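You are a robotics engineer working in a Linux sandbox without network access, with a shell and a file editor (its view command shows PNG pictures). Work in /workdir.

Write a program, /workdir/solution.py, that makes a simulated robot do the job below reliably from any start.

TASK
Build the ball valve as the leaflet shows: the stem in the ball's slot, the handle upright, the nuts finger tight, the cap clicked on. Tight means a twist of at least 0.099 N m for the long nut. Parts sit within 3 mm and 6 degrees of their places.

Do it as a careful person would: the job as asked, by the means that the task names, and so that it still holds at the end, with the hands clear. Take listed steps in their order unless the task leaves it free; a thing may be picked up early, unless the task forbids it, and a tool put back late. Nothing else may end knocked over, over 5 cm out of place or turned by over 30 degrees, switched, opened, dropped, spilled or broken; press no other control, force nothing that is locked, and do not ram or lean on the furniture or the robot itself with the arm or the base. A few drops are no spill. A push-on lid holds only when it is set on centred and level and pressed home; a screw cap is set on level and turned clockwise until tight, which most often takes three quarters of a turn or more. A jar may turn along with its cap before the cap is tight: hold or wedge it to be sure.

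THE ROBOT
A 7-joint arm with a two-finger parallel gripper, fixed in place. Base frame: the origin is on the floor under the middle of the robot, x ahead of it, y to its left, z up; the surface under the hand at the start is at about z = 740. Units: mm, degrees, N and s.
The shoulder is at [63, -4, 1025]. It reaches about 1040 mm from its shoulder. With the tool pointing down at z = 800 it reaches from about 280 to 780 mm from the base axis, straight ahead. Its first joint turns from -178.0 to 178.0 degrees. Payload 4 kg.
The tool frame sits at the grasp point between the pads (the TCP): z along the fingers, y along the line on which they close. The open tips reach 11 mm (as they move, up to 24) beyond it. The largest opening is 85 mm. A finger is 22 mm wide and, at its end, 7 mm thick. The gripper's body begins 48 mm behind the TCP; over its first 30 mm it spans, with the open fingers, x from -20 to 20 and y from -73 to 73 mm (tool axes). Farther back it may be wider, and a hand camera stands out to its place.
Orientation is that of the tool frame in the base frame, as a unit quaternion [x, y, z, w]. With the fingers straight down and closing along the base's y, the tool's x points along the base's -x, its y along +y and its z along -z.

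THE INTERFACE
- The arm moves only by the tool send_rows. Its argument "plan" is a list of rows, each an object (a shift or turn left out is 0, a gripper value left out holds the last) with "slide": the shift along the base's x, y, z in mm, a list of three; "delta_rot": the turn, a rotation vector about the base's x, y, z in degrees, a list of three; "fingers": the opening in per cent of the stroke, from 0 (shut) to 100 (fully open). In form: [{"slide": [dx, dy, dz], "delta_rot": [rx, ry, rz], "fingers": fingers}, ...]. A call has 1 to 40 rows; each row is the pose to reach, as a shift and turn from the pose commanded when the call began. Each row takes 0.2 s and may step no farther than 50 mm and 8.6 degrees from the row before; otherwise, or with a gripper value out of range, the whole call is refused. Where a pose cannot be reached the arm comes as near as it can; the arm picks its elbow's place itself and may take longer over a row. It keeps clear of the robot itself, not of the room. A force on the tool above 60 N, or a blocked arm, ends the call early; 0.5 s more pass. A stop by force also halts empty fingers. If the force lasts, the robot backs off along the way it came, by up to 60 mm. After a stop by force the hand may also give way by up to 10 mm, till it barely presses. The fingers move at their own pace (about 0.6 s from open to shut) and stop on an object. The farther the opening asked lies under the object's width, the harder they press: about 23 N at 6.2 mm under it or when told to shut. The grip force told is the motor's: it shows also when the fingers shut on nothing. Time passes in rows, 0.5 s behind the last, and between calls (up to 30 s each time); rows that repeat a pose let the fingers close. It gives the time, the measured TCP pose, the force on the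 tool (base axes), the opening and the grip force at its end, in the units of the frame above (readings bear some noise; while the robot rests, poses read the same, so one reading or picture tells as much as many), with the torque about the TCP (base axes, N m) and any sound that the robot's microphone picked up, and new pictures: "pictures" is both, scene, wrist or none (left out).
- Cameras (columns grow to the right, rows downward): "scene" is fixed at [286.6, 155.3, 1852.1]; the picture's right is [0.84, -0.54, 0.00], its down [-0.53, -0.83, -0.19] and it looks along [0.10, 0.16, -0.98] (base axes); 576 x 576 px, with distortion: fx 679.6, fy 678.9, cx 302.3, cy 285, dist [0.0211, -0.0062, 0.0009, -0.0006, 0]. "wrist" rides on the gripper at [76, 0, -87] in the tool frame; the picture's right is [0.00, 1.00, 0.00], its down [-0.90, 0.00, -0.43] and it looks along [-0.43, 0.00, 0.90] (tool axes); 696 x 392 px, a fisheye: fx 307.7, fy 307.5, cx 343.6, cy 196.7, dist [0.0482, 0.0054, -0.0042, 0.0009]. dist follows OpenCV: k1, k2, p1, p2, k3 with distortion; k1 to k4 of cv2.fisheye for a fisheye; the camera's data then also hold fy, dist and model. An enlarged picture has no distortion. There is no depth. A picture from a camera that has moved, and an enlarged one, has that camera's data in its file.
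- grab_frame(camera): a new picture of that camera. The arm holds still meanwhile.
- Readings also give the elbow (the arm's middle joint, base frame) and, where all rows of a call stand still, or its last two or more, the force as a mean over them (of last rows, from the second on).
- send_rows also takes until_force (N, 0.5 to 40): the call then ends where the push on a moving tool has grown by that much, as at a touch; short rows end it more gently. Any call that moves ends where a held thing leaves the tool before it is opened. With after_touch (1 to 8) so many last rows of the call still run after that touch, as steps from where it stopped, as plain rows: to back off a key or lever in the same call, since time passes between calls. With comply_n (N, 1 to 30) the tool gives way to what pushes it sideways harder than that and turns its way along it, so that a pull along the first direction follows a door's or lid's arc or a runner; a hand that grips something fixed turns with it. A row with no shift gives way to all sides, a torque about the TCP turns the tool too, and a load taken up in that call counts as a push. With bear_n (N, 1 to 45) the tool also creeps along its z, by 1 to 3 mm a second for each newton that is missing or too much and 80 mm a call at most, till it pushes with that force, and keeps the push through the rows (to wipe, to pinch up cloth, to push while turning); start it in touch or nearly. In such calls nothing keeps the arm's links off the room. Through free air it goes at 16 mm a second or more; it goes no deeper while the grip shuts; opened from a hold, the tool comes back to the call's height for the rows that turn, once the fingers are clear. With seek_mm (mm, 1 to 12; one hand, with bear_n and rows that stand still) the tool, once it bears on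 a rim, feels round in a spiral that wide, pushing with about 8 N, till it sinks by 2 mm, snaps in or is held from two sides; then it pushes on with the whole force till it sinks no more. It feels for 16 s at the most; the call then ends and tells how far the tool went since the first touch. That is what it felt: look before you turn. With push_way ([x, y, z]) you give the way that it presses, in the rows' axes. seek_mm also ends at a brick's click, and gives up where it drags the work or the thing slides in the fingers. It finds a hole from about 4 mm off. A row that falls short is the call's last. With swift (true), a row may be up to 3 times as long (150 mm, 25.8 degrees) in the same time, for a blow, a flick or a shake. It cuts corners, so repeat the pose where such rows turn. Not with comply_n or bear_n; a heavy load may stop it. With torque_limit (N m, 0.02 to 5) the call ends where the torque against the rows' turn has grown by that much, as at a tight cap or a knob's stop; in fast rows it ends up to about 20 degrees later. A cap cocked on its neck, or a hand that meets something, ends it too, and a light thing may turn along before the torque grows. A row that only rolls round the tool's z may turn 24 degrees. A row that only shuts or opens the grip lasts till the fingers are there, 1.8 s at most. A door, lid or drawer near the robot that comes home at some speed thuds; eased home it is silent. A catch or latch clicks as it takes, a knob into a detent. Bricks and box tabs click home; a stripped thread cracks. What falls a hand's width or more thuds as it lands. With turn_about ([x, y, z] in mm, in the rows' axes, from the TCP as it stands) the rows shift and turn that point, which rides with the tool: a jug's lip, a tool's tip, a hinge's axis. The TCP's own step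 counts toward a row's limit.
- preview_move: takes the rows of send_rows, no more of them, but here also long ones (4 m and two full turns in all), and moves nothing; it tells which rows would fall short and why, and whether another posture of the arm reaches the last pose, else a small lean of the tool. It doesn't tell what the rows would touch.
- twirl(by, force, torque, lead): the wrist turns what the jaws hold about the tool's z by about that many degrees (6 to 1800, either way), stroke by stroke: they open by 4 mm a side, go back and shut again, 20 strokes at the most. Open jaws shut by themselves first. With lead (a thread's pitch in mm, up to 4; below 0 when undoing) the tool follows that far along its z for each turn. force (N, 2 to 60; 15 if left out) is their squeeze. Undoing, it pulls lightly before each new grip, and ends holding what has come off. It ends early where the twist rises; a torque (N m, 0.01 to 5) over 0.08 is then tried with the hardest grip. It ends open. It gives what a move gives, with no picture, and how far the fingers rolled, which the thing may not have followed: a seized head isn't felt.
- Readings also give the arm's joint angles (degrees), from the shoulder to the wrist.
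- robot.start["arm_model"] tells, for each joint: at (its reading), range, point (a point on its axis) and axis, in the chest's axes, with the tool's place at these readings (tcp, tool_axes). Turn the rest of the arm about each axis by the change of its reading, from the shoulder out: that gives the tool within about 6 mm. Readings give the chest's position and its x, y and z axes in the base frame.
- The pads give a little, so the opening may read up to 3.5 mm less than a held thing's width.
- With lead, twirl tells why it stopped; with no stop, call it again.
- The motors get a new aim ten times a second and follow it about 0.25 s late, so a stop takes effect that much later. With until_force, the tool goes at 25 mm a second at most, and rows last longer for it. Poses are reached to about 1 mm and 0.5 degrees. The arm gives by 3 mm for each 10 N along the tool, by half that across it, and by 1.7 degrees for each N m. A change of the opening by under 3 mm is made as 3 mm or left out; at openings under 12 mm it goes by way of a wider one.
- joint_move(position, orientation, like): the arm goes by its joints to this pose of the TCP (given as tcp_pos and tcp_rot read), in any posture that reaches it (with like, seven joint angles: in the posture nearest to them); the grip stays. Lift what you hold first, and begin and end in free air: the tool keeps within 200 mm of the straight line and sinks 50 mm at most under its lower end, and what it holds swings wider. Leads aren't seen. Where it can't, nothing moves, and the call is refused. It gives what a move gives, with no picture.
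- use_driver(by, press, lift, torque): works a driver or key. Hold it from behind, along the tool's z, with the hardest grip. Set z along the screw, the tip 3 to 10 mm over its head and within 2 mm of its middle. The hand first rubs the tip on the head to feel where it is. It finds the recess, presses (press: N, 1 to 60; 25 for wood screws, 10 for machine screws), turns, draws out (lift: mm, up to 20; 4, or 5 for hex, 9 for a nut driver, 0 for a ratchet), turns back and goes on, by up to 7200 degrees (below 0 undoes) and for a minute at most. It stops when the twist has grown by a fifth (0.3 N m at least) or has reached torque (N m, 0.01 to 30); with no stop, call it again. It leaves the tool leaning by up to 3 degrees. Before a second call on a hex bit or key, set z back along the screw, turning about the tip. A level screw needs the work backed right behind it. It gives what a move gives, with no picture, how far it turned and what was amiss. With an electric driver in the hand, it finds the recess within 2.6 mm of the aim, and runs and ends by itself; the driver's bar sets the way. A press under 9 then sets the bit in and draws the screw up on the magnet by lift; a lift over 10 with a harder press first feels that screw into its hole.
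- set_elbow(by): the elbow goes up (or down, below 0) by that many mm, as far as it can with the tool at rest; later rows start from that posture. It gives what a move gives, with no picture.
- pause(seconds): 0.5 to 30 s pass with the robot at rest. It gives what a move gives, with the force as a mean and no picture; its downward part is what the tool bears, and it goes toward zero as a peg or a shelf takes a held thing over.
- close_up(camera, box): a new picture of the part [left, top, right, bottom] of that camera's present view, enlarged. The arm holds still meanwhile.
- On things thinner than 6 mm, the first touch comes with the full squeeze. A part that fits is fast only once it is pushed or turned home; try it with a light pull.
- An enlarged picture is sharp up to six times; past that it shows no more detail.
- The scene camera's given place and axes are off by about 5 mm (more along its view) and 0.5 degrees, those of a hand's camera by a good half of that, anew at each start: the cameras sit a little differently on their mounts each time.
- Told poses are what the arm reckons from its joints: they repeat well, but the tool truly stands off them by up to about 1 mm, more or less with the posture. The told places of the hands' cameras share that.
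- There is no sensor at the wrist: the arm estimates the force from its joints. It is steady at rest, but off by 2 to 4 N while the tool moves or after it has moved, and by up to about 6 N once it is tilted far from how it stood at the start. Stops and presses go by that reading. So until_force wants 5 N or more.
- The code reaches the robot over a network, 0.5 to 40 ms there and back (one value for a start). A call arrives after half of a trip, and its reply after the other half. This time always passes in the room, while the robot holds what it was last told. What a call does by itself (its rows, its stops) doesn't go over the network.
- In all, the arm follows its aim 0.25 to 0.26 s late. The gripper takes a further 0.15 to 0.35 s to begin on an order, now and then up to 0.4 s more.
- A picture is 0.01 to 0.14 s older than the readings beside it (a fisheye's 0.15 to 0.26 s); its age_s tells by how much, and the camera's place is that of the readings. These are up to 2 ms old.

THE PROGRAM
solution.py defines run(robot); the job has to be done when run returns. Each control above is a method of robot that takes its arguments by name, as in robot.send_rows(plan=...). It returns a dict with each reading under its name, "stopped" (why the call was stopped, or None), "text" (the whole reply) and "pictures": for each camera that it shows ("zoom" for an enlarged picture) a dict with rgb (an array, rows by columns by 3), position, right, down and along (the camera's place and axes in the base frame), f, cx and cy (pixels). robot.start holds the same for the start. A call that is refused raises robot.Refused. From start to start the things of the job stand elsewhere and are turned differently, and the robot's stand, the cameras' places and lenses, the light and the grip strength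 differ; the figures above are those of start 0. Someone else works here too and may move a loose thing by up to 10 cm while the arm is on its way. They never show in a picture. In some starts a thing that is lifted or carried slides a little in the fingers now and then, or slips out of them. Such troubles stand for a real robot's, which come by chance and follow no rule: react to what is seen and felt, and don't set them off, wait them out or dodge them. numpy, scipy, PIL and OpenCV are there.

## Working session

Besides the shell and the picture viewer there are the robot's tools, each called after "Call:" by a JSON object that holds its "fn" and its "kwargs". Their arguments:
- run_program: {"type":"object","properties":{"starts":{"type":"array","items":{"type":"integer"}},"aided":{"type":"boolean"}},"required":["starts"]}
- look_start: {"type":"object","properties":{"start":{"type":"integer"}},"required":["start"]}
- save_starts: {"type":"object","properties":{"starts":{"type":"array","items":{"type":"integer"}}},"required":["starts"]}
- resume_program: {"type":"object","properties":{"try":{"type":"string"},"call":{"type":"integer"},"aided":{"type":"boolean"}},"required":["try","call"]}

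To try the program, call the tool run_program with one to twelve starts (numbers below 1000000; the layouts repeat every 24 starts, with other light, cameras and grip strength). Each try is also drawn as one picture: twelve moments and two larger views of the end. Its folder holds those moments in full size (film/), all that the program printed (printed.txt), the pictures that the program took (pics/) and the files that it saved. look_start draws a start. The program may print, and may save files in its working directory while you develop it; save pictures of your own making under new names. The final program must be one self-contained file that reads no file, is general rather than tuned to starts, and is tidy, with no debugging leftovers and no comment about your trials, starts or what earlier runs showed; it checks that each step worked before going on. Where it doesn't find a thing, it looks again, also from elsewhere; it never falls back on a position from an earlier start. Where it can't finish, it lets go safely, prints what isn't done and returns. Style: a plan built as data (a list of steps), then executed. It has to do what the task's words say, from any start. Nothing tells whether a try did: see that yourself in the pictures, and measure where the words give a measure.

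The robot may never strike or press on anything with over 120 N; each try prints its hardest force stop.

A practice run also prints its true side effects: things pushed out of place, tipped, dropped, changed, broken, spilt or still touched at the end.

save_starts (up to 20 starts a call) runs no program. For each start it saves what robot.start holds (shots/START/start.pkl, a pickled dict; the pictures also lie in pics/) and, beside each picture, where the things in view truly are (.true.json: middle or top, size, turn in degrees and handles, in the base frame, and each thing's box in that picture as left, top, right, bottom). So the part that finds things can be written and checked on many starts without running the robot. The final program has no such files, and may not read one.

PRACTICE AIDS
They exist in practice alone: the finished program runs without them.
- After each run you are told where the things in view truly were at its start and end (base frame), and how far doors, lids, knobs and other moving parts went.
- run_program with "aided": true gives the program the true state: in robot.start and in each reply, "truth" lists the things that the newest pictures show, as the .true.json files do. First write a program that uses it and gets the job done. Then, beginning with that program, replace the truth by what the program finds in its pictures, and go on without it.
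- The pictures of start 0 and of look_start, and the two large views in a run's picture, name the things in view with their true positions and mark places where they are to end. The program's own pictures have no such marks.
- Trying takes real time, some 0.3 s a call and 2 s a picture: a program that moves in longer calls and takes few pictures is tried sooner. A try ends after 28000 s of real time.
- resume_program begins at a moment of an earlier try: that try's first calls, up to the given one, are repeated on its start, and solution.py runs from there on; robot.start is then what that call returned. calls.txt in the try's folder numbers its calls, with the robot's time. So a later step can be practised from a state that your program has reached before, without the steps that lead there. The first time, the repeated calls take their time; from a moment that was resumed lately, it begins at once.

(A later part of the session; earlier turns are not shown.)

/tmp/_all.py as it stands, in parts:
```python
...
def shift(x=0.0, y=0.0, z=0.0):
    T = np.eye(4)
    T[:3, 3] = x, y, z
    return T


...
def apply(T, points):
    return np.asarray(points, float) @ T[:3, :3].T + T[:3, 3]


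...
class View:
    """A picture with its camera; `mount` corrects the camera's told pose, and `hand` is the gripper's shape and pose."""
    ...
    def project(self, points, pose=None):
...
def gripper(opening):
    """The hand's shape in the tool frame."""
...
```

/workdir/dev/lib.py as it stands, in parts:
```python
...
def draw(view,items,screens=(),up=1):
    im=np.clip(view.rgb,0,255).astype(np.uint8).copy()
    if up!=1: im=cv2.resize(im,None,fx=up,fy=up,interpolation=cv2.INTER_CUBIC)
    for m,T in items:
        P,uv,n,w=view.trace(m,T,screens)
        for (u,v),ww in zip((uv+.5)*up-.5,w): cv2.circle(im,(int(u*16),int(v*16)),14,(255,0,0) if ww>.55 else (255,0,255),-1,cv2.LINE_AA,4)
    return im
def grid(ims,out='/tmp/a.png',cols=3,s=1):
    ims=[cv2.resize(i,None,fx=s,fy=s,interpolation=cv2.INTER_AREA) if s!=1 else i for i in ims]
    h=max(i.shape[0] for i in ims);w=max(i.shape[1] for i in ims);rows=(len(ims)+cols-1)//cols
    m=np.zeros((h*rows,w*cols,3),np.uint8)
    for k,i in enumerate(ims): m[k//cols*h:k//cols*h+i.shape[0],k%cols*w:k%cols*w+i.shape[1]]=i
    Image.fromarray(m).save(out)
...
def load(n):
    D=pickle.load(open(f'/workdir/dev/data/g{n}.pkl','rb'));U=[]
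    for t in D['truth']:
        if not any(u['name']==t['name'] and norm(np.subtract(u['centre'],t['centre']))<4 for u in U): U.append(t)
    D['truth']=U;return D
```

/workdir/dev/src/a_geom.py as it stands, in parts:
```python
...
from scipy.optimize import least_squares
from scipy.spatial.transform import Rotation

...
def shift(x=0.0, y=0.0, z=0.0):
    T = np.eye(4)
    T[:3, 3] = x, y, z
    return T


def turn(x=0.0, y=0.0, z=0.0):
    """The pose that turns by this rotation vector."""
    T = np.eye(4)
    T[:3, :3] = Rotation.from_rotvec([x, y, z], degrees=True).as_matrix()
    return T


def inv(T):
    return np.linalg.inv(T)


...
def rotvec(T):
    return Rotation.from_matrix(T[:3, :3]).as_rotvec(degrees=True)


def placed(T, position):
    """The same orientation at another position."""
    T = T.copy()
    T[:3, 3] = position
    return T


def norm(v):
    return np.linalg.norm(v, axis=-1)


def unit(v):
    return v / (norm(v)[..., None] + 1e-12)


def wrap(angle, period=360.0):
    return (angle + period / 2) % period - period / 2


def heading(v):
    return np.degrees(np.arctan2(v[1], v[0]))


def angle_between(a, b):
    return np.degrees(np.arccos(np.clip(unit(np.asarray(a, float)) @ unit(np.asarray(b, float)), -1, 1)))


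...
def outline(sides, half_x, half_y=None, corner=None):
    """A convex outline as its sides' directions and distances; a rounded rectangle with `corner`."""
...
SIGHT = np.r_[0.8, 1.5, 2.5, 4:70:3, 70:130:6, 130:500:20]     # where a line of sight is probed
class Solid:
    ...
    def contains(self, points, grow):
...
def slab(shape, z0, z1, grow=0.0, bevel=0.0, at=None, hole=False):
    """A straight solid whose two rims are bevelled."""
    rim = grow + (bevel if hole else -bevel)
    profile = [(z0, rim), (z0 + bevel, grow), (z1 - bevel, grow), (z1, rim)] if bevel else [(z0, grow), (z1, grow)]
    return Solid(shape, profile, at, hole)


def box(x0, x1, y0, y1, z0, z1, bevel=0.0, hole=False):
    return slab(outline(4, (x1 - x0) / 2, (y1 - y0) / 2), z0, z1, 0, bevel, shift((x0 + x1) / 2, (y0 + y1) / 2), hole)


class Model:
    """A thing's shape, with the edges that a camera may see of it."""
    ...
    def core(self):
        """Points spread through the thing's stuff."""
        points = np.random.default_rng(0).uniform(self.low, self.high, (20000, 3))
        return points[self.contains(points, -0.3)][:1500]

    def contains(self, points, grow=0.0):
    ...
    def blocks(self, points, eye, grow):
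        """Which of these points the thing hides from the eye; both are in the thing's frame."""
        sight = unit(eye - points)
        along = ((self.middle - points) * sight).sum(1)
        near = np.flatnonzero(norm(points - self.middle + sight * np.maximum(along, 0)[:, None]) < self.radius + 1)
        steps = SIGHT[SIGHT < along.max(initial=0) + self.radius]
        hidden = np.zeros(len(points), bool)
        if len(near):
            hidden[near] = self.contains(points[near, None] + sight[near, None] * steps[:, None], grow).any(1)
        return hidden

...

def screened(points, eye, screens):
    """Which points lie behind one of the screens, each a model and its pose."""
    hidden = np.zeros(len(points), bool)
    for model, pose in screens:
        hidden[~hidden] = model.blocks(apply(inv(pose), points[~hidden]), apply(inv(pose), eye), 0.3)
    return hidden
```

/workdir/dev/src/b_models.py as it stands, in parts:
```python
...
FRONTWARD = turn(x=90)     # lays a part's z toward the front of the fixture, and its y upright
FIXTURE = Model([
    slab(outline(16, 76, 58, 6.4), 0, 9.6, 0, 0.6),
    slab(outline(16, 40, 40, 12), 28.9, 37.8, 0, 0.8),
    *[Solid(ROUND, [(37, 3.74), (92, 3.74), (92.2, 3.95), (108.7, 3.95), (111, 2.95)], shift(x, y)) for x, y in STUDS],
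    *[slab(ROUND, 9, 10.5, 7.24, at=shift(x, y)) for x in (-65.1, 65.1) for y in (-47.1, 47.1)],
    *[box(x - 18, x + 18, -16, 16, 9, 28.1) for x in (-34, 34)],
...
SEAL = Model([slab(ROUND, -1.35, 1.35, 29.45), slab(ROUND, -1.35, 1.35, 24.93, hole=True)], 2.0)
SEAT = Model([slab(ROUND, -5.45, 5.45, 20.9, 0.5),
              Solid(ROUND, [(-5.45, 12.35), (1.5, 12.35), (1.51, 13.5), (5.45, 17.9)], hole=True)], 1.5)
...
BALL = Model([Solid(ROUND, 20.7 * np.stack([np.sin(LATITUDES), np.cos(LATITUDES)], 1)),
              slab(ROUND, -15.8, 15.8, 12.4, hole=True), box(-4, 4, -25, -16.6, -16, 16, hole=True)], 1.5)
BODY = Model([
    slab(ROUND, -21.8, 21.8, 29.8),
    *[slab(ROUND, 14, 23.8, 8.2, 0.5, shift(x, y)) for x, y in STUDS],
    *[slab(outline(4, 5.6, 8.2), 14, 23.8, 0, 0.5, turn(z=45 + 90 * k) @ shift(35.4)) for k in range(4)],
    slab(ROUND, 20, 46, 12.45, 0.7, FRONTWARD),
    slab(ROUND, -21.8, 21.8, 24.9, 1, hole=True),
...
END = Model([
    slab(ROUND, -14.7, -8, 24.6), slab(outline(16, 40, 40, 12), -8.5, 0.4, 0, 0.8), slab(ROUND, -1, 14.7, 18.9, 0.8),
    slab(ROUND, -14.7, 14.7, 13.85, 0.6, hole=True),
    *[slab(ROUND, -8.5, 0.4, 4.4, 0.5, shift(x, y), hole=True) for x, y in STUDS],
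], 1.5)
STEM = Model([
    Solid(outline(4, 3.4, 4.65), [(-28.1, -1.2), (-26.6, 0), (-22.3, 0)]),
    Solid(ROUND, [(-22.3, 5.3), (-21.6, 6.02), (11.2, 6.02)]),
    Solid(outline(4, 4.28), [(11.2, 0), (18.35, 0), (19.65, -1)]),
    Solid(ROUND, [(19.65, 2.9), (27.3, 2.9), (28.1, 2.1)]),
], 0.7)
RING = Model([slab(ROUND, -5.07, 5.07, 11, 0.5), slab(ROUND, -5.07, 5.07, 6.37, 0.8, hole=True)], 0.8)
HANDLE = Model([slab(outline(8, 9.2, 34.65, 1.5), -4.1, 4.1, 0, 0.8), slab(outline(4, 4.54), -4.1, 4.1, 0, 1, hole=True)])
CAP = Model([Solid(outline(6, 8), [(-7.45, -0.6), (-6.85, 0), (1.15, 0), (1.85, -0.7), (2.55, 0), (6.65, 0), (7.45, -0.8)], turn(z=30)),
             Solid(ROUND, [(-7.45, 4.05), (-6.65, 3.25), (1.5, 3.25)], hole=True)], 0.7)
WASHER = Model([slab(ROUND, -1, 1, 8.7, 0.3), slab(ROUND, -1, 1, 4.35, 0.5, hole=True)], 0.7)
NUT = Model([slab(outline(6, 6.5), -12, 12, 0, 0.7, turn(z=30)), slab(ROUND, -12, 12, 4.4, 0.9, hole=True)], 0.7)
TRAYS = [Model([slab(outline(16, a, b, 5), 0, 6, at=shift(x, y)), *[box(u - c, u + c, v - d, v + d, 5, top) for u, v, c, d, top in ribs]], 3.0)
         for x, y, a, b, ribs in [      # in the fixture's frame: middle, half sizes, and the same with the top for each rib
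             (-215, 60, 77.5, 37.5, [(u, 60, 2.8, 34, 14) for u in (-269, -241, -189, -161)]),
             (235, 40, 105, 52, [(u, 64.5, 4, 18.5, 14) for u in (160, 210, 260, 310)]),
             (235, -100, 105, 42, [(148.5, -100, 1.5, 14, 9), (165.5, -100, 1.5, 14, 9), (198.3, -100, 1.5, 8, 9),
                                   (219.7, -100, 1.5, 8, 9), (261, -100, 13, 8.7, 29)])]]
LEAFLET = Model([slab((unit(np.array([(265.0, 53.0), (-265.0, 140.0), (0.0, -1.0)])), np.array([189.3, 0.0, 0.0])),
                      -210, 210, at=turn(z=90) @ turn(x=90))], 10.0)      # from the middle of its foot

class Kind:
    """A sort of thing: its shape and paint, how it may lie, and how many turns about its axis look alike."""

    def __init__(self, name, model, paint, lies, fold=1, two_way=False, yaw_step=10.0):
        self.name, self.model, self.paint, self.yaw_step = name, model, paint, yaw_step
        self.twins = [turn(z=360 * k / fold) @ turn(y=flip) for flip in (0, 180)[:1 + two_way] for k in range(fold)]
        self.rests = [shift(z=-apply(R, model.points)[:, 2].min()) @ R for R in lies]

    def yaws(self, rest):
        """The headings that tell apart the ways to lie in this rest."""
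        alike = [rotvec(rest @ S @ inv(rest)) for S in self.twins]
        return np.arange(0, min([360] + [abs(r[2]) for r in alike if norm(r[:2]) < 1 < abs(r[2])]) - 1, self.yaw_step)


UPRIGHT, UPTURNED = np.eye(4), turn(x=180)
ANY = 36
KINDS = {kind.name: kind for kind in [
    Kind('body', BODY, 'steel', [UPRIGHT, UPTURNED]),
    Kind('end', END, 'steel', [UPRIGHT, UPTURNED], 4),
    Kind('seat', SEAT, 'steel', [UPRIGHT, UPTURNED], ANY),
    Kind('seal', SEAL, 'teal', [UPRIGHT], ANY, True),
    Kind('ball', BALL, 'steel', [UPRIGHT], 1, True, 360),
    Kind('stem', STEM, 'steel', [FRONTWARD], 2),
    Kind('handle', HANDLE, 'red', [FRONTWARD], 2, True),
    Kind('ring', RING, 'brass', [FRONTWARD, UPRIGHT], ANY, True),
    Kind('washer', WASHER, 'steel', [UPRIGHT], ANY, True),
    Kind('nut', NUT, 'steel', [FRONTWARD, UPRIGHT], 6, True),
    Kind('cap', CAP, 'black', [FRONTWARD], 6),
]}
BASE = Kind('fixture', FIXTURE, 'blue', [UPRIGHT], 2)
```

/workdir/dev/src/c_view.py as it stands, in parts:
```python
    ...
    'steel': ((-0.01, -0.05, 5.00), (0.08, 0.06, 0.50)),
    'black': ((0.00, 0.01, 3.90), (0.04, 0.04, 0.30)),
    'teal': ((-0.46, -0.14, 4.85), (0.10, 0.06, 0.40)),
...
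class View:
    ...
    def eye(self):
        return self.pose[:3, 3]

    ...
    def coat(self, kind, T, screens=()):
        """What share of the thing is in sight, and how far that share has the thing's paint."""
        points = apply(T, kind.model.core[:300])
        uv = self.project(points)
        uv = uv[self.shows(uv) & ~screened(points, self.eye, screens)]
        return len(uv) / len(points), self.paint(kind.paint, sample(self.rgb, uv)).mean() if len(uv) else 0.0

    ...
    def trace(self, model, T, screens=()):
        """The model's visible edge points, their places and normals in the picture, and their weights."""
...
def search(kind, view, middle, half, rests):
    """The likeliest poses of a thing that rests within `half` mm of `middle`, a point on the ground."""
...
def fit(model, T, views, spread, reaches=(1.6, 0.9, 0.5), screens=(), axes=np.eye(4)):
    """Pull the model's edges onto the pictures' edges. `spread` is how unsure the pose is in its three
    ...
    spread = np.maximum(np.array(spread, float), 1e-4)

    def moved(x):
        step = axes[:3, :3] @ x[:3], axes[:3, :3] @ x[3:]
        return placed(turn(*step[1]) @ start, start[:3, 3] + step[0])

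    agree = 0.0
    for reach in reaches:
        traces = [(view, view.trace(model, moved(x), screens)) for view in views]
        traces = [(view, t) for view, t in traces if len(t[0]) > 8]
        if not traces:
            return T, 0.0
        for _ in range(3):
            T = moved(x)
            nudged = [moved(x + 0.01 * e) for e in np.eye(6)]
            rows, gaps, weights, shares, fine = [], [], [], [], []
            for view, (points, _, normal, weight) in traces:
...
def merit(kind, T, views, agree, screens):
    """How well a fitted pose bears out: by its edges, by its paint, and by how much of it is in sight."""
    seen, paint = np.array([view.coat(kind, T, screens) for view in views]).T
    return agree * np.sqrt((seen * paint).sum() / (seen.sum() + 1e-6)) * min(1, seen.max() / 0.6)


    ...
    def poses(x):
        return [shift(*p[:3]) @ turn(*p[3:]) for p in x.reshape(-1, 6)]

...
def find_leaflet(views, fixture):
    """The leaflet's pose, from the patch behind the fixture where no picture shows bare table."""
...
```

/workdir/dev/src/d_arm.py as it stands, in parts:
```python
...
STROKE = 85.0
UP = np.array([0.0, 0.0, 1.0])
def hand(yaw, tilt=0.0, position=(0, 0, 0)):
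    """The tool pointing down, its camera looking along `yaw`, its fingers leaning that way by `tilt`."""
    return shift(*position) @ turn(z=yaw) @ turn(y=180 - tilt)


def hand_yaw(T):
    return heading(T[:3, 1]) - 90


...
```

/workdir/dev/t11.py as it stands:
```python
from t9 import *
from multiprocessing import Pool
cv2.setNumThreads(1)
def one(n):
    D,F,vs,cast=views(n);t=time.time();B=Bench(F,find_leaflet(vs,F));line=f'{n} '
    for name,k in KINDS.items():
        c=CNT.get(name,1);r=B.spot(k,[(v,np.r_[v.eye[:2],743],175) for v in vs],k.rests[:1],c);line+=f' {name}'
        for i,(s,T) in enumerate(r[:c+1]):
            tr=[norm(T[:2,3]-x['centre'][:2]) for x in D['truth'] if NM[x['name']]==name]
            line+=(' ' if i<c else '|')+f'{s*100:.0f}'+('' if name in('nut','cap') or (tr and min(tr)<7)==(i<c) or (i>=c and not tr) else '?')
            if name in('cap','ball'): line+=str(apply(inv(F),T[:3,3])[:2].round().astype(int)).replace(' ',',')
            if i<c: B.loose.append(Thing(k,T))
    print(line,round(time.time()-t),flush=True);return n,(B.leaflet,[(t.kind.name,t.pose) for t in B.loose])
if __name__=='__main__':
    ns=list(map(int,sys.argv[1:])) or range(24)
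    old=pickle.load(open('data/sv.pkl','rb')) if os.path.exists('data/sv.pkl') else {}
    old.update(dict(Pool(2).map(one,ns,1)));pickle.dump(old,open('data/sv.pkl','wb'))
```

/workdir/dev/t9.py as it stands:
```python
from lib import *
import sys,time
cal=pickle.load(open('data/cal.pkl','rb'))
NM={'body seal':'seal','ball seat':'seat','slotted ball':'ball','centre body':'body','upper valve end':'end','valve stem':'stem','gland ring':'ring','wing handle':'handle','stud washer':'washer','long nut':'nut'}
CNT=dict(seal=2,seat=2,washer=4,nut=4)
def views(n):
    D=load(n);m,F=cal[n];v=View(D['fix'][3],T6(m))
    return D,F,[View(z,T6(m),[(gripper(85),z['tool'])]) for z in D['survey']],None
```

View /tmp/a.png

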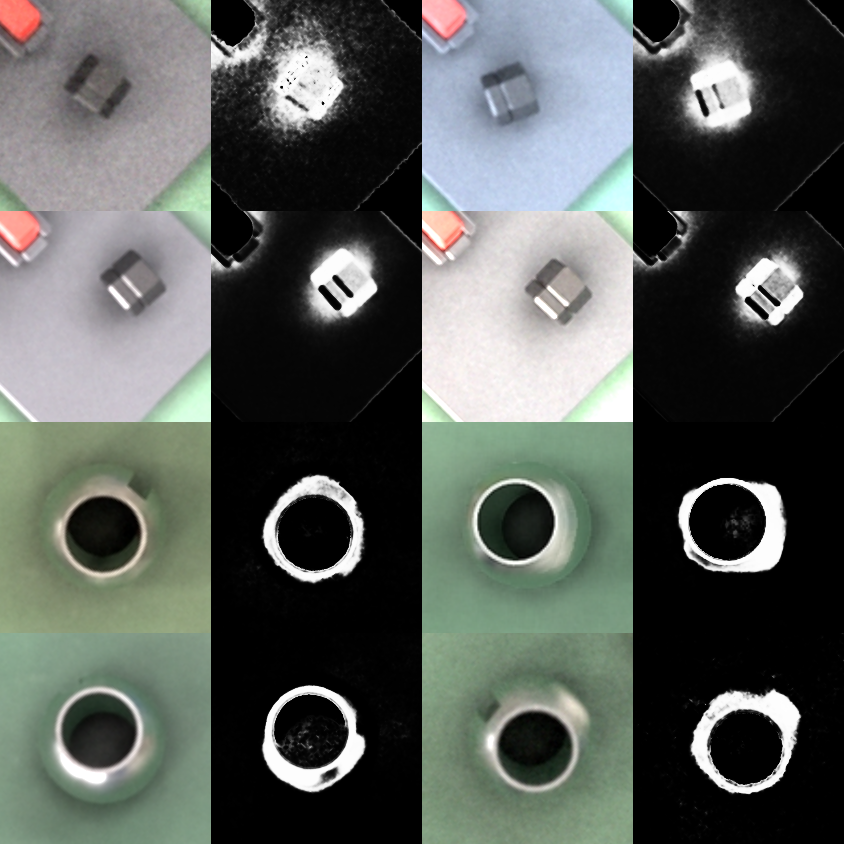

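```bash
cd /workdir/dev; python3 - <<'E'
from t9 import *
ims=[]
for n in (14,1,9,13,12,22):
    s=pickle.load(open(f'/workdir/shots/{n}/start.pkl','rb'));v=View(s['pictures']['scene'])
    T=shift(*s['tcp_pos']);T[:3,:3]=Rotation.from_quat(s['tcp_rot']).as_matrix()
    im=draw(v,[(gripper(85),T)],up=2);u,w=(v.project(apply(T,[0,0,-90]))*2).astype(int);c=(v.project(apply(T,[76,0,-87]))*2).astype(int);cv2.circle(im,tuple(map(int,c)),5,(0,255,255),2)
    im=np.pad(im,((250,250),(250,250),(0,0)));ims.append(im[w+30:w+470,u+30:u+470])
grid(ims,cols=3)
E
```

```text
(no output)
```

View /tmp/a.png

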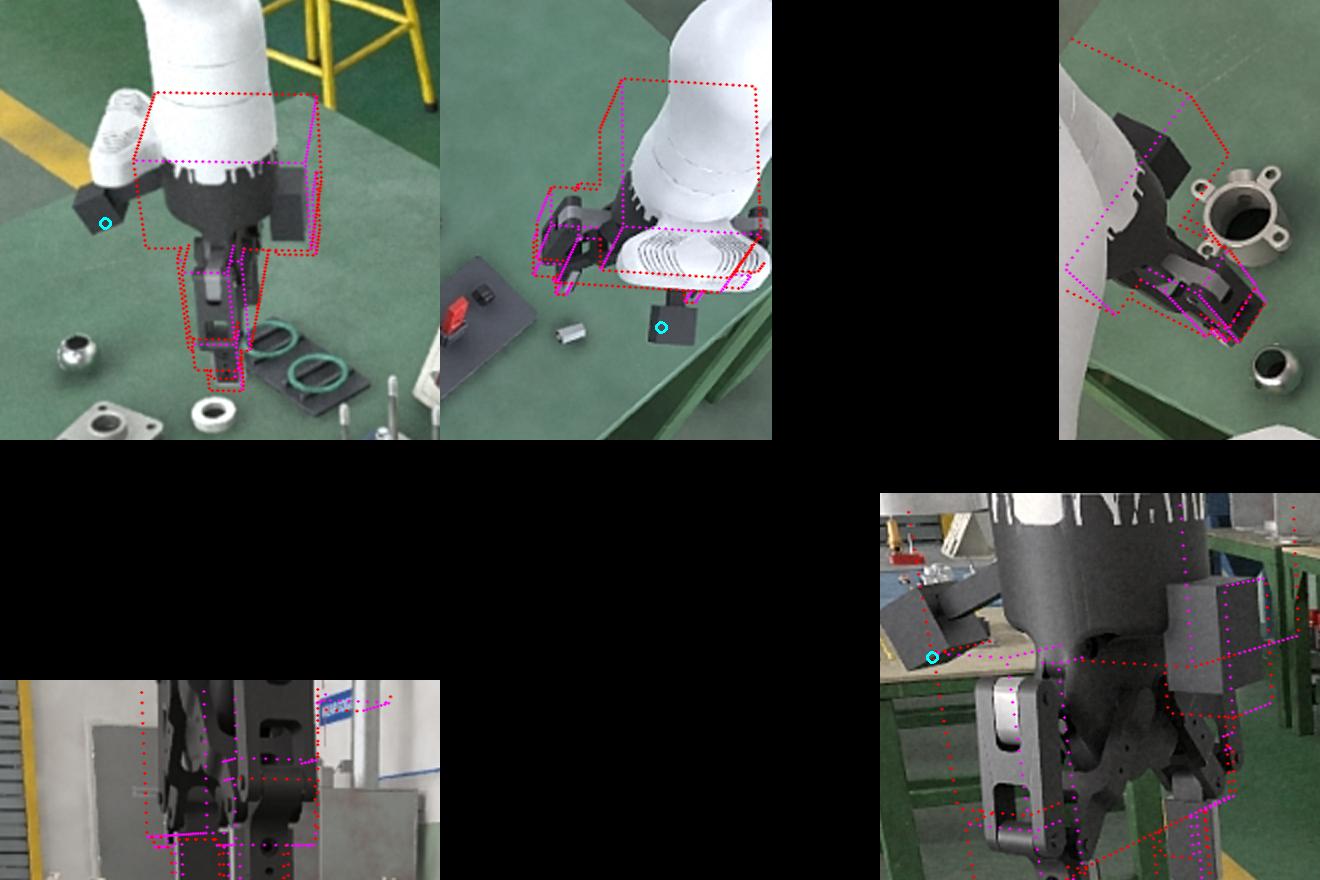

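```bash
cd /workdir/dev
python3 - <<'E'
s=open('src/a_geom.py').read()
s=s.replace("steps = SIGHT[SIGHT < along.max(initial=0) + self.radius]","steps = SIGHT[SIGHT < min(along.max(initial=0) + self.radius, norm(eye - points).min(initial=1e3) - 15)]")
s=s.replace('''

def screened(''','''

def touching(model, T, other, pose, margin):
    """Whether two shapes come within the margin of each other."""
    if norm(apply(T, model.middle) - apply(pose, other.middle)) > model.radius + other.radius + margin:
        return False
    relative = inv(pose) @ T
    return other.contains(apply(relative, model.points), margin).any() or model.contains(apply(inv(relative), other.points), margin).any()


def screened(''')
s=s.replace('''    T = np.eye(4)
    T[:3, :3] = Rotation.from_rotvec([x, y, z], degrees=True).as_matrix()
''','''    T = np.eye(4)
    T[:3, :3] = cv2.Rodrigues(np.radians([float(x), y, z]))[0]
''')
open('src/a_geom.py','w').write(s)

s=open('src/b_models.py').read()
s=s[:s.index('class Kind')]+'''class Kind:
    """A sort of part. `lies` are the ways it may rest, the first `usual` of them as it is laid out; `fold` turns about its
    axis look alike, and so do its ends if it is `two_way`; it is pinched along its x, at `pinch`, where it is `width` wide."""

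    def __init__(self, name, model, paint, lies, width=0.0, pinch=(0, 0, 0), fold=1, two_way=False, usual=1, yaw_step=10.0):
        self.name, self.model, self.paint, self.yaw_step = name, model, paint, yaw_step
        self.width, self.pinch, self.two_way = width, np.array(pinch, float), two_way
        self.twins = [turn(z=360 * k / fold) @ turn(y=flip) for flip in (0, 180)[:1 + two_way] for k in range(fold)]
        self.rests = [shift(z=-apply(R, model.points)[:, 2].min()) @ R for R in lies]
        self.usual = self.rests[:usual]

    def yaws(self, rest):
        """The headings that tell apart the ways to lie in this rest."""
        alike = [rotvec(rest @ S @ inv(rest)) for S in self.twins]
        return np.arange(0, min([360] + [abs(r[2]) for r in alike if norm(r[:2]) < 1 < abs(r[2])]) - 1, self.yaw_step)

    def nearest(self, T, goal):
        """Of the poses that look like T, the one that is turned least from the goal."""
        return max((T @ S for S in self.twins), key=lambda U: (U[:3, :3] * goal[:3, :3]).sum())


UPRIGHT, UPTURNED = np.eye(4), turn(x=180)
ANY = 36
BASE = Kind('fixture', FIXTURE, 'blue', [UPRIGHT], fold=2)
KINDS = {kind.name: kind for kind in [      # in the order of the search: what is found hides what only looks like a later kind
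    Kind('body', BODY, 'steel', [UPRIGHT, UPTURNED], 59.6),
    Kind('end', END, 'steel', [UPRIGHT, UPTURNED], 37.8, (0, 0, 7.5), 4),
    Kind('seat', SEAT, 'steel', [UPRIGHT, UPTURNED], 41.8, fold=ANY, usual=2),
    Kind('seal', SEAL, 'teal', [UPRIGHT], 7.0, (25.9, 0, 0), ANY, True),
    Kind('ball', BALL, 'steel', [UPRIGHT], 41.4, two_way=True, yaw_step=360),
    Kind('stem', STEM, 'steel', [FRONTWARD], 12.0, fold=2),
    Kind('handle', HANDLE, 'red', [FRONTWARD, UPRIGHT, turn(y=90)], 18.4, fold=2, two_way=True),
    Kind('ring', RING, 'brass', [FRONTWARD, UPRIGHT], 22.0, fold=ANY, two_way=True),
    Kind('washer', WASHER, 'steel', [UPRIGHT], 17.4, fold=ANY, two_way=True),
    Kind('nut', NUT, 'steel', [FRONTWARD, UPRIGHT], 15.0, fold=6, two_way=True),
    Kind('cap', CAP, 'black', [FRONTWARD, UPRIGHT, UPTURNED], 18.5, fold=6),
]}
'''
open('src/b_models.py','w').write(s)

s=open('src/c_view.py').read()
s=s.replace("'black': ((0.00, 0.01, 3.90), (0.04, 0.04, 0.30))","'black': ((0.02, 0.01, 3.80), (0.04, 0.04, 0.30))")
open('src/c_view.py','w').write(s)

s=open('src/d_arm.py').read()
s=s[:s.index('def hand_yaw')]+'''def lean(T):
    """The rotation vector that tips the tool from straight down to where it points."""
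    return unit(np.cross(-UP, T[:3, 2])) * angle_between(-UP, T[:3, 2])


def hand_yaw(T):
    return heading((turn(*-lean(T)) @ T)[:3, 1]) - 90


def fingertip(opening):
    """How far the fingertips reach beyond the TCP."""
    return np.sqrt(57.5 ** 2 - (opening / 2 - 5.6) ** 2) - 33.0


def pinching(point, yaw, tilt, sink, width):
    """The tool pose whose pads close on the point, with their lowest corner `sink` under it."""
    T, slope = hand(yaw, tilt), np.radians(abs(tilt))
    inward = np.clip(0.6 * sink / max(np.tan(slope), 1e-6), 4, 11)
    under = point - UP * (sink - inward * np.sin(slope))
    return placed(T, under - apply(T, [np.sign(tilt) * (11 - inward), 0, fingertip(width)]))


@lru_cache(None)
def gripper(opening):
    """The hand's shape in the tool frame."""
    t, h = fingertip(opening), opening / 2
    finger = [(11, h, h + 7.5, t - 38, t), (8, h, h + 12, t - 38, t - 14), (14, h + 1, h + 30, t - 56, t - 35)]
    return Model([*[box(-x, x, *sorted((side * a, side * b)), z0, z1) for x, a, b, z0, z1 in finger for side in (-1, 1)],
                  box(-20, 20, -h - 14, h + 14, -98, t - 39), box(-14, 14, -0.45 * h - 56, 0.45 * h + 56, -102, t - 62),
                  box(-44, 44, -44, 44, -260, -97), box(-62, -36, -16, 16, -120, -76), box(40, 85, -46, 46, -160, -118),
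                  slab(outline(4, 16), -32, 0, at=shift(76, 0, -87) @ turn(y=-25.5))], 4.0)


class Arm:
    """Moves the tool and takes the hand camera's pictures. `aim` is the pose last commanded."""

    def __init__(self, robot):
        self.robot = robot
        self.state = robot.start
        self.aim = self.pose
        self.mount = np.eye(4)
        self.wide = robot.start['pictures']['wrist']
        self.camera = inv(self.pose) @ View(self.wide).told
        model = robot.start['arm_model']
        joints = robot.start['chest position'] + np.array([*model['point'], model['tcp']]) @ np.array(robot.start['chest axes'])
        self.shoulder = np.r_[joints[0, :2], joints[1, 2]]
        self.upper, self.fore, self.hand = norm(np.diff(joints[1::2], axis=0))

    @property
    def pose(self):
        T = shift(*self.state['tcp_pos'])
        T[:3, :3] = Rotation.from_quat(self.state['tcp_rot']).as_matrix()
        return T

    @property
    def opening(self):
        return self.state['opening']

    @property
    def force(self):
        return np.array(self.state['wrist_force'])

    @property
    def shape(self):
        return gripper(int(np.clip(round(self.opening), 0, STROKE))), self.pose

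    def wrist(self, T):
        """The wrist's middle, from the shoulder."""
        return T[:3, 3] - self.hand * T[:3, 2] - self.shoulder

    def elbow(self, T):
        """The highest place of the elbow, from the shoulder."""
        wrist = self.wrist(T)
        way, along = unit(wrist), (self.upper ** 2 - self.fore ** 2 + wrist @ wrist) / (2 * norm(wrist))
        return way * along + unit(UP - way * way[2]) * np.sqrt(max(self.upper ** 2 - along ** 2, 0))

    def within(self, T):
        """The pose, moved toward the robot or away from it as far as its reach demands."""
        wrist = self.wrist(T)
        out = np.clip(norm(wrist[:2]), 215, np.sqrt((self.upper + self.fore - 14) ** 2 - wrist[2] ** 2))
        return shift(*unit(wrist[:2]) * out - wrist[:2]) @ T

    def reaches(self, T):
        return norm((self.within(T) - T)[:3, 3]) < 0.01 and angle_between(self.wrist(T) - self.elbow(T), T[:3, 2]) < 108

    def roll(self, T):
        """About the last joint's angle that this pose takes."""
        return wrap(180 + hand_yaw(T) - heading(self.wrist(T)))

    def swing(self, T):
        """The turn of the hand that leads to T without winding the last joint past its end."""
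        now, joint = self.aim, self.state['joint angles'][6]
        wound = joint + wrap(self.roll(now) - joint)
        goal = min(self.roll(T) + np.array([-360, 0, 360]), key=lambda a: abs(a - wound) + 16 * max(abs(a) - 175, 0))
        return goal - wound + wrap(heading(self.wrist(T)) - heading(self.wrist(now)))

    def effort(self, T):
        """How awkward the pose is for the arm; about 1 is worth avoiding."""
        sideways = abs(T[:3, 2] @ unit(np.cross(UP, self.wrist(T))))
        return max(abs(self.roll(T)) - 140, 0) / 40 + abs(self.swing(T)) / 300 + 1.5 * sideways

    @staticmethod
    def between(A, B, step=42.0, swing=None):
        """Poses from A to B, a row apart."""
        yaw, tipped, tipping, way = hand_yaw(A), lean(A), lean(B) - lean(A), B[:3, 3] - A[:3, 3]
        swing = wrap(hand_yaw(B) - yaw) if swing is None else swing + wrap(hand_yaw(B) - yaw - swing)
        n = int(max(1, np.ceil(norm(way) / step), np.ceil((abs(swing) + norm(tipping)) / 8)))
        return [placed(turn(*tipped + tipping * s) @ hand(yaw + swing * s), A[:3, 3] + way * s) for s in np.arange(1, n + 1) / n]

    def follow(self, poses, opening=None, **options):
        """Go through these poses. Returns why the arm stopped short, or None."""
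        fingers = {} if opening is None else {'fingers': float(np.clip(opening / STROKE * 100, 0, 100))}
        while poses:
            turned = np.cumsum([norm(rotvec(b @ inv(a))) for a, b in zip([self.aim] + poses, poses)])
            n = min(40, int((turned < 170).sum()))
            plan = [{'slide': (T - self.aim)[:3, 3].tolist(), 'delta_rot': rotvec(T @ inv(self.aim)).tolist(), **fingers} for T in poses[:n]]
            self.state = self.robot.send_rows(plan=plan, **options)
            if self.state['stopped'] or 'out of reach' in self.state['text']:
                self.aim = self.pose
                return self.state['stopped'] or 'out of reach'
            self.aim, poses = poses[n - 1], poses[n:]
        return None

    def go(self, T, opening=None, step=42.0, **options):
        return self.follow(self.between(self.aim, T, step), opening, **options)

    def move(self, way, opening=None, step=42.0, **options):
        return self.go(shift(*way) @ self.aim, opening, step, **options)

    def grip(self, opening):
        self.follow([self.aim], opening)

    def push(self, way, force):
        """From a touch, push along `way` with this force and ease off. Returns the pose while pushing and what was heard."""
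        start, heard = self.aim, ''
        for _ in range(6):
            missing = force + self.force @ way
            if missing < 3 or self.move(way * min(missing / 2.6, 7), step=2):
                break
            heard += self.state['text']
        deepest = self.pose
        self.go(start)
        return deepest, heard

    def rest_elbow(self):
        """In free air: bring the elbow back up, and the aim back to where the tool is."""
        low = self.shoulder[2] + self.elbow(self.pose)[2] - self.state['elbow'][2]
        if low > 15 and abs(self.roll(self.pose)) < 160:
            self.state = self.robot.set_elbow(by=float(low + 10))
        if norm((self.aim - self.pose)[:3, 3]) > 1.2 or norm(rotvec(self.aim @ inv(self.pose))) > 0.6:
            self.aim = self.pose

    def look(self, point, half):
        """An enlarged picture of what lies within `half` mm of the point."""
        lens, pose = View(self.wide), self.pose @ self.camera
        u, v = lens.project(point, pose @ self.mount)
        height, width = lens.rgb.shape[:2]
        size = np.clip(half / norm(point - pose[:3, 3]) * self.wide['f'], width / 12, height / 2 - 1)
        u, v = np.clip(u, size, width - size), np.clip(v, size, height - size)
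        reply = self.robot.close_up(camera='wrist', box=[float(c) for c in (u - size, v - size, u + size, v + size)])
        return View(reply['pictures']['zoom'], self.mount, [self.shape])

    def viewing(self, point, distance, yaw, tilt):
        """The tool pose that has the point on the camera's axis."""
        T = hand(yaw, tilt)
        return placed(T, point - apply(T @ self.camera, [0, 0, distance]))
'''
open('src/d_arm.py','w').write(s)
E
cat > src/e_world.py <<'E'


# ---------------------------------------------------------------- what lies where

WORKTOP = (-560, 560, -252, 360)     # the part of the table, in the fixture's frame, where parts are sought and put
LEVELS = (0.0, 6.0, 9.6, 14.0)       # the table, a tray's floor, the fixture's plate, a tray's ribs


class Thing:
    def __init__(self, kind, pose):
        self.kind, self.pose = kind, pose

    @property
    def place(self):
        return self.pose[:3, 3]

    @property
    def shape(self):
        return self.kind.model, self.pose


class Bench:
    """What is known of the table: the fixture with what is built on it, the furniture and the loose parts."""

    def __init__(self, fixture):
        self.fixture, self.leaflet = fixture, fixture @ shift(0, 130)
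        self.loose, self.built = [], []

    def screens(self, but=None):
        """The shapes that may hide a part, each with its pose."""
        return [(FIXTURE, self.fixture), (LEAFLET, self.leaflet), *[thing.shape for thing in self.built + self.loose if thing is not but]]

    def clear(self, model, T, margin, but=None):
        """Whether a shape keeps this far from the sides of everything, and does not sink into any top."""
        if apply(inv(self.fixture) @ T, model.points)[:, 2].min() < -0.4:
            return False
        shapes, T = self.screens(but) + [(tray, self.fixture) for tray in TRAYS], shift(z=margin + 0.5) @ T
        return not any(touching(model, T, other, pose, margin) for other, pose in shapes)

    def ground(self, point):
        """The point on the table, a tray's floor or the fixture's plate under this one."""
        x, y, _ = apply(inv(self.fixture), point)
        floors = [(FIXTURE, 9.6)] + [(tray, 6.0) for tray in TRAYS]
        return apply(self.fixture, [x, y, max([0] + [z for model, z in floors if model.contains(np.array([[x, y, 3.0]]))[0]])])

    def vacant(self, kind, T, but=None):
        """Whether a part could be there for all that is known."""
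        x, y, _ = apply(inv(self.fixture), T[:3, 3])
        points = apply(T, kind.model.core[:300])
        return (WORKTOP[0] < x < WORKTOP[1] and WORKTOP[2] < y < WORKTOP[3] and max(abs(x), abs(y)) > 20
                and all(model.contains(apply(inv(pose), points)).mean() < 0.06 for model, pose in self.screens(but)))

    def spot(self, kind, areas, rests, count=1, but=None):
        """The best matches for a kind, as (merit, pose); each area is a view, a middle and a half width."""
        found = [(score, T, view, middle) for view, middle, half in areas for score, T in search(kind, view, middle, half, rests)]
        tried = []
        for _, T, view, middle in sorted(found, key=lambda f: -f[0]):
            sight = view.eye - T[:3, 3]
            T = shift(*sight * (self.ground(T[:3, 3])[2] - middle[2]) / sight[2]) @ T
            screens = self.screens(but) + view.hand
            fresh = sum(norm(T[:3, 3] - U[:3, 3]) < 10 for _, U in tried) < 2 * len(rests)
            if fresh and self.vacant(kind, T, but) and view.coat(kind, T, screens)[0] > 0.4:
                T, agree = fit(kind.model, T, [view], (3, 3, 2, 1, 1, 8), (4, 2.5, 1.5, 0.9), screens)
                tried.append((merit(kind, T, [view], agree, screens), T))
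                if len(tried) >= 2 * count * len(rests) + 2 * len(areas):
                    break
        best = []
        for score, T in sorted(tried, key=lambda f: -f[0]):
            if all(norm(T[:3, 3] - U[:3, 3]) > 10 for _, U in best):
                best.append((score, T))
        return best

    def measure(self, thing, views):
        """Fit a loose part to views from above and from the side: flat or leaning, either way round. Returns the merit."""
        kind, T, screens = thing.kind, thing.pose, self.screens(thing)
        sight = views[0].eye - thing.place
        starts = [shift(*sight * rise / sight[2]) @ T for rise in (0, 4, 8)]
        if kind.model.radius < 15:
            starts += [placed(turn(*tip) @ T, starts[1][:3, 3]) for tip in ((24, 0), (-24, 0), (0, 24), (0, -24))]
        if not kind.two_way:
            starts += [T @ turn(y=180)]
        tried = [fit(kind.model, U, views, (3, 3, 3, 8, 8, 8), (3, 1.6, 0.9, 0.5), screens) for U in starts]
        T, agree = max(tried, key=lambda f: f[1])
        thing.pose = T
        for rest in kind.rests:
            U = kind.nearest(T, turn(z=heading(T[:3, 0])) @ rest)
            axis = min((T[:3, :3] @ S[:3, :3] @ rest[2, :3] for S in kind.twins), key=lambda a: -a[2])
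            height = apply(inv(self.fixture), T[:3, 3])[2] - rest[2, 3]
            level = min(LEVELS, key=lambda z: abs(z - height))
            if angle_between(axis, UP) < 5:
                U = placed(turn(*unit(np.cross(axis, UP)) * angle_between(axis, UP)) @ T, T[:3, 3])
                U = shift(z=level - height) @ U if abs(level - height) < 1.3 else U
                thing.pose, agree = fit(kind.model, U, views, (1, 1, 0.01, 0.01, 0.01, 3), (0.9, 0.5), screens)
        return merit(kind, thing.pose, views, agree, screens)

    def free_spots(self, near, shoulder):
        """Places on the bare table for a part to be put on, the handiest first."""
        grid = apply(self.fixture, [(x, y, 0) for x in range(-425, 426, 25) for y in range(-200, 126, 25)])
        shapes = self.screens() + [(tray, self.fixture) for tray in TRAYS]
        clutter = np.concatenate([apply(pose, model.points[::7]) for model, pose in shapes])
        room = cKDTree(clutter[:, :2]).query(grid[:, :2])[0]
        out = norm((grid - shoulder)[:, :2])
        cost = np.maximum(70 - room, 0) / 10 + np.maximum(abs(out - 500) - 90, 0) / 30 + (norm(grid - near) + norm(grid - self.fixture[:3, 3])) / 300
        return [grid[k] for k in np.argsort(cost) if room[k] > 25 and abs(self.ground(grid[k])[2] - grid[k, 2]) < 1]
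E
sed -i 's/^from scipy.spatial.transform import Rotation/from scipy.spatial import cKDTree\nfrom scipy.spatial.transform import Rotation/' src/a_geom.py
sed -i '/U = kind.nearest(T, turn(z=heading/d' src/e_world.py
python3 - <<'E'
s=open('src/c_view.py').read()
s=s.replace("view.trace(model, moved(x), screens)) for view in views]","view.trace(model, moved(x), [*screens, *view.hand])) for view in views]")
s=s.replace("~screened(points, self.eye, screens)]","~screened(points, self.eye, [*screens, *self.hand])]")
open('src/c_view.py','w').write(s)
s=open('src/e_world.py').read()
s=s.replace("screens = self.screens(but) + view.hand\n","screens = self.screens(but)\n")
open('src/e_world.py','w').write(s)
s=open('t11.py').read()
s=s.replace("B=Bench(F,find_leaflet(vs,F))","B=Bench(F);B.leaflet=find_leaflet(vs,F)").replace("k.rests[:1]","k.usual")
s=s.replace("            if i<c: B","            if name=='seat': line+='ud'[int(T[2,2]<0)]\n            if i<c: B")
open('t11.py','w').write(s)
E
(OMP_NUM_THREADS=1 python3 t11.py > /tmp/t11.txt 2>&1 &) ; sleep 75; cat /tmp/t11.txt
```

```text
1  body 63|9 end 64|7 seat 80d 79d|22u seal 96 90|7 ball 37[-354,,-24]|7[-166,,,62] stem 46|30 handle 69|1 ring 75|2 washer 85 83 83 83|30 nut 70 65 52 51|29 cap 45[308,-92]|21[-355,,-25] 39
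0  body 58|13 end 68|6 seat 78d 75d|26d seal 95 89|2 ball 24[-120,-188]|10[,106,-202] stem 52|26 handle 70|1 ring 77|2 washer 85 85 82 76|31 nut 80 79 73 68|33 cap 53[307,-87]|21[-155,,,51] 39
3  body 57|13 end 63|8 seat 78d 75d|23d seal 95 94|3 ball 33[-210,-152]|8[-259,,,57] stem 37|26 handle 62|1 ring 73|2 washer 84 82 81 74|33 nut 70 65 59 51|31 cap 43[296,-96]|24[-169,,,92] 34
2  body 65|12 end 72|8 seat 84d 72d|19u seal 94 87|7 ball 45[-358,,,28]|8[-166,,,56] stem 53|38 handle 65|2 ring 83|2 washer 91 89 89 87|30 nut 68 66 65 51|34 cap 59[300,-86]|26[-236,,,61] 34
```

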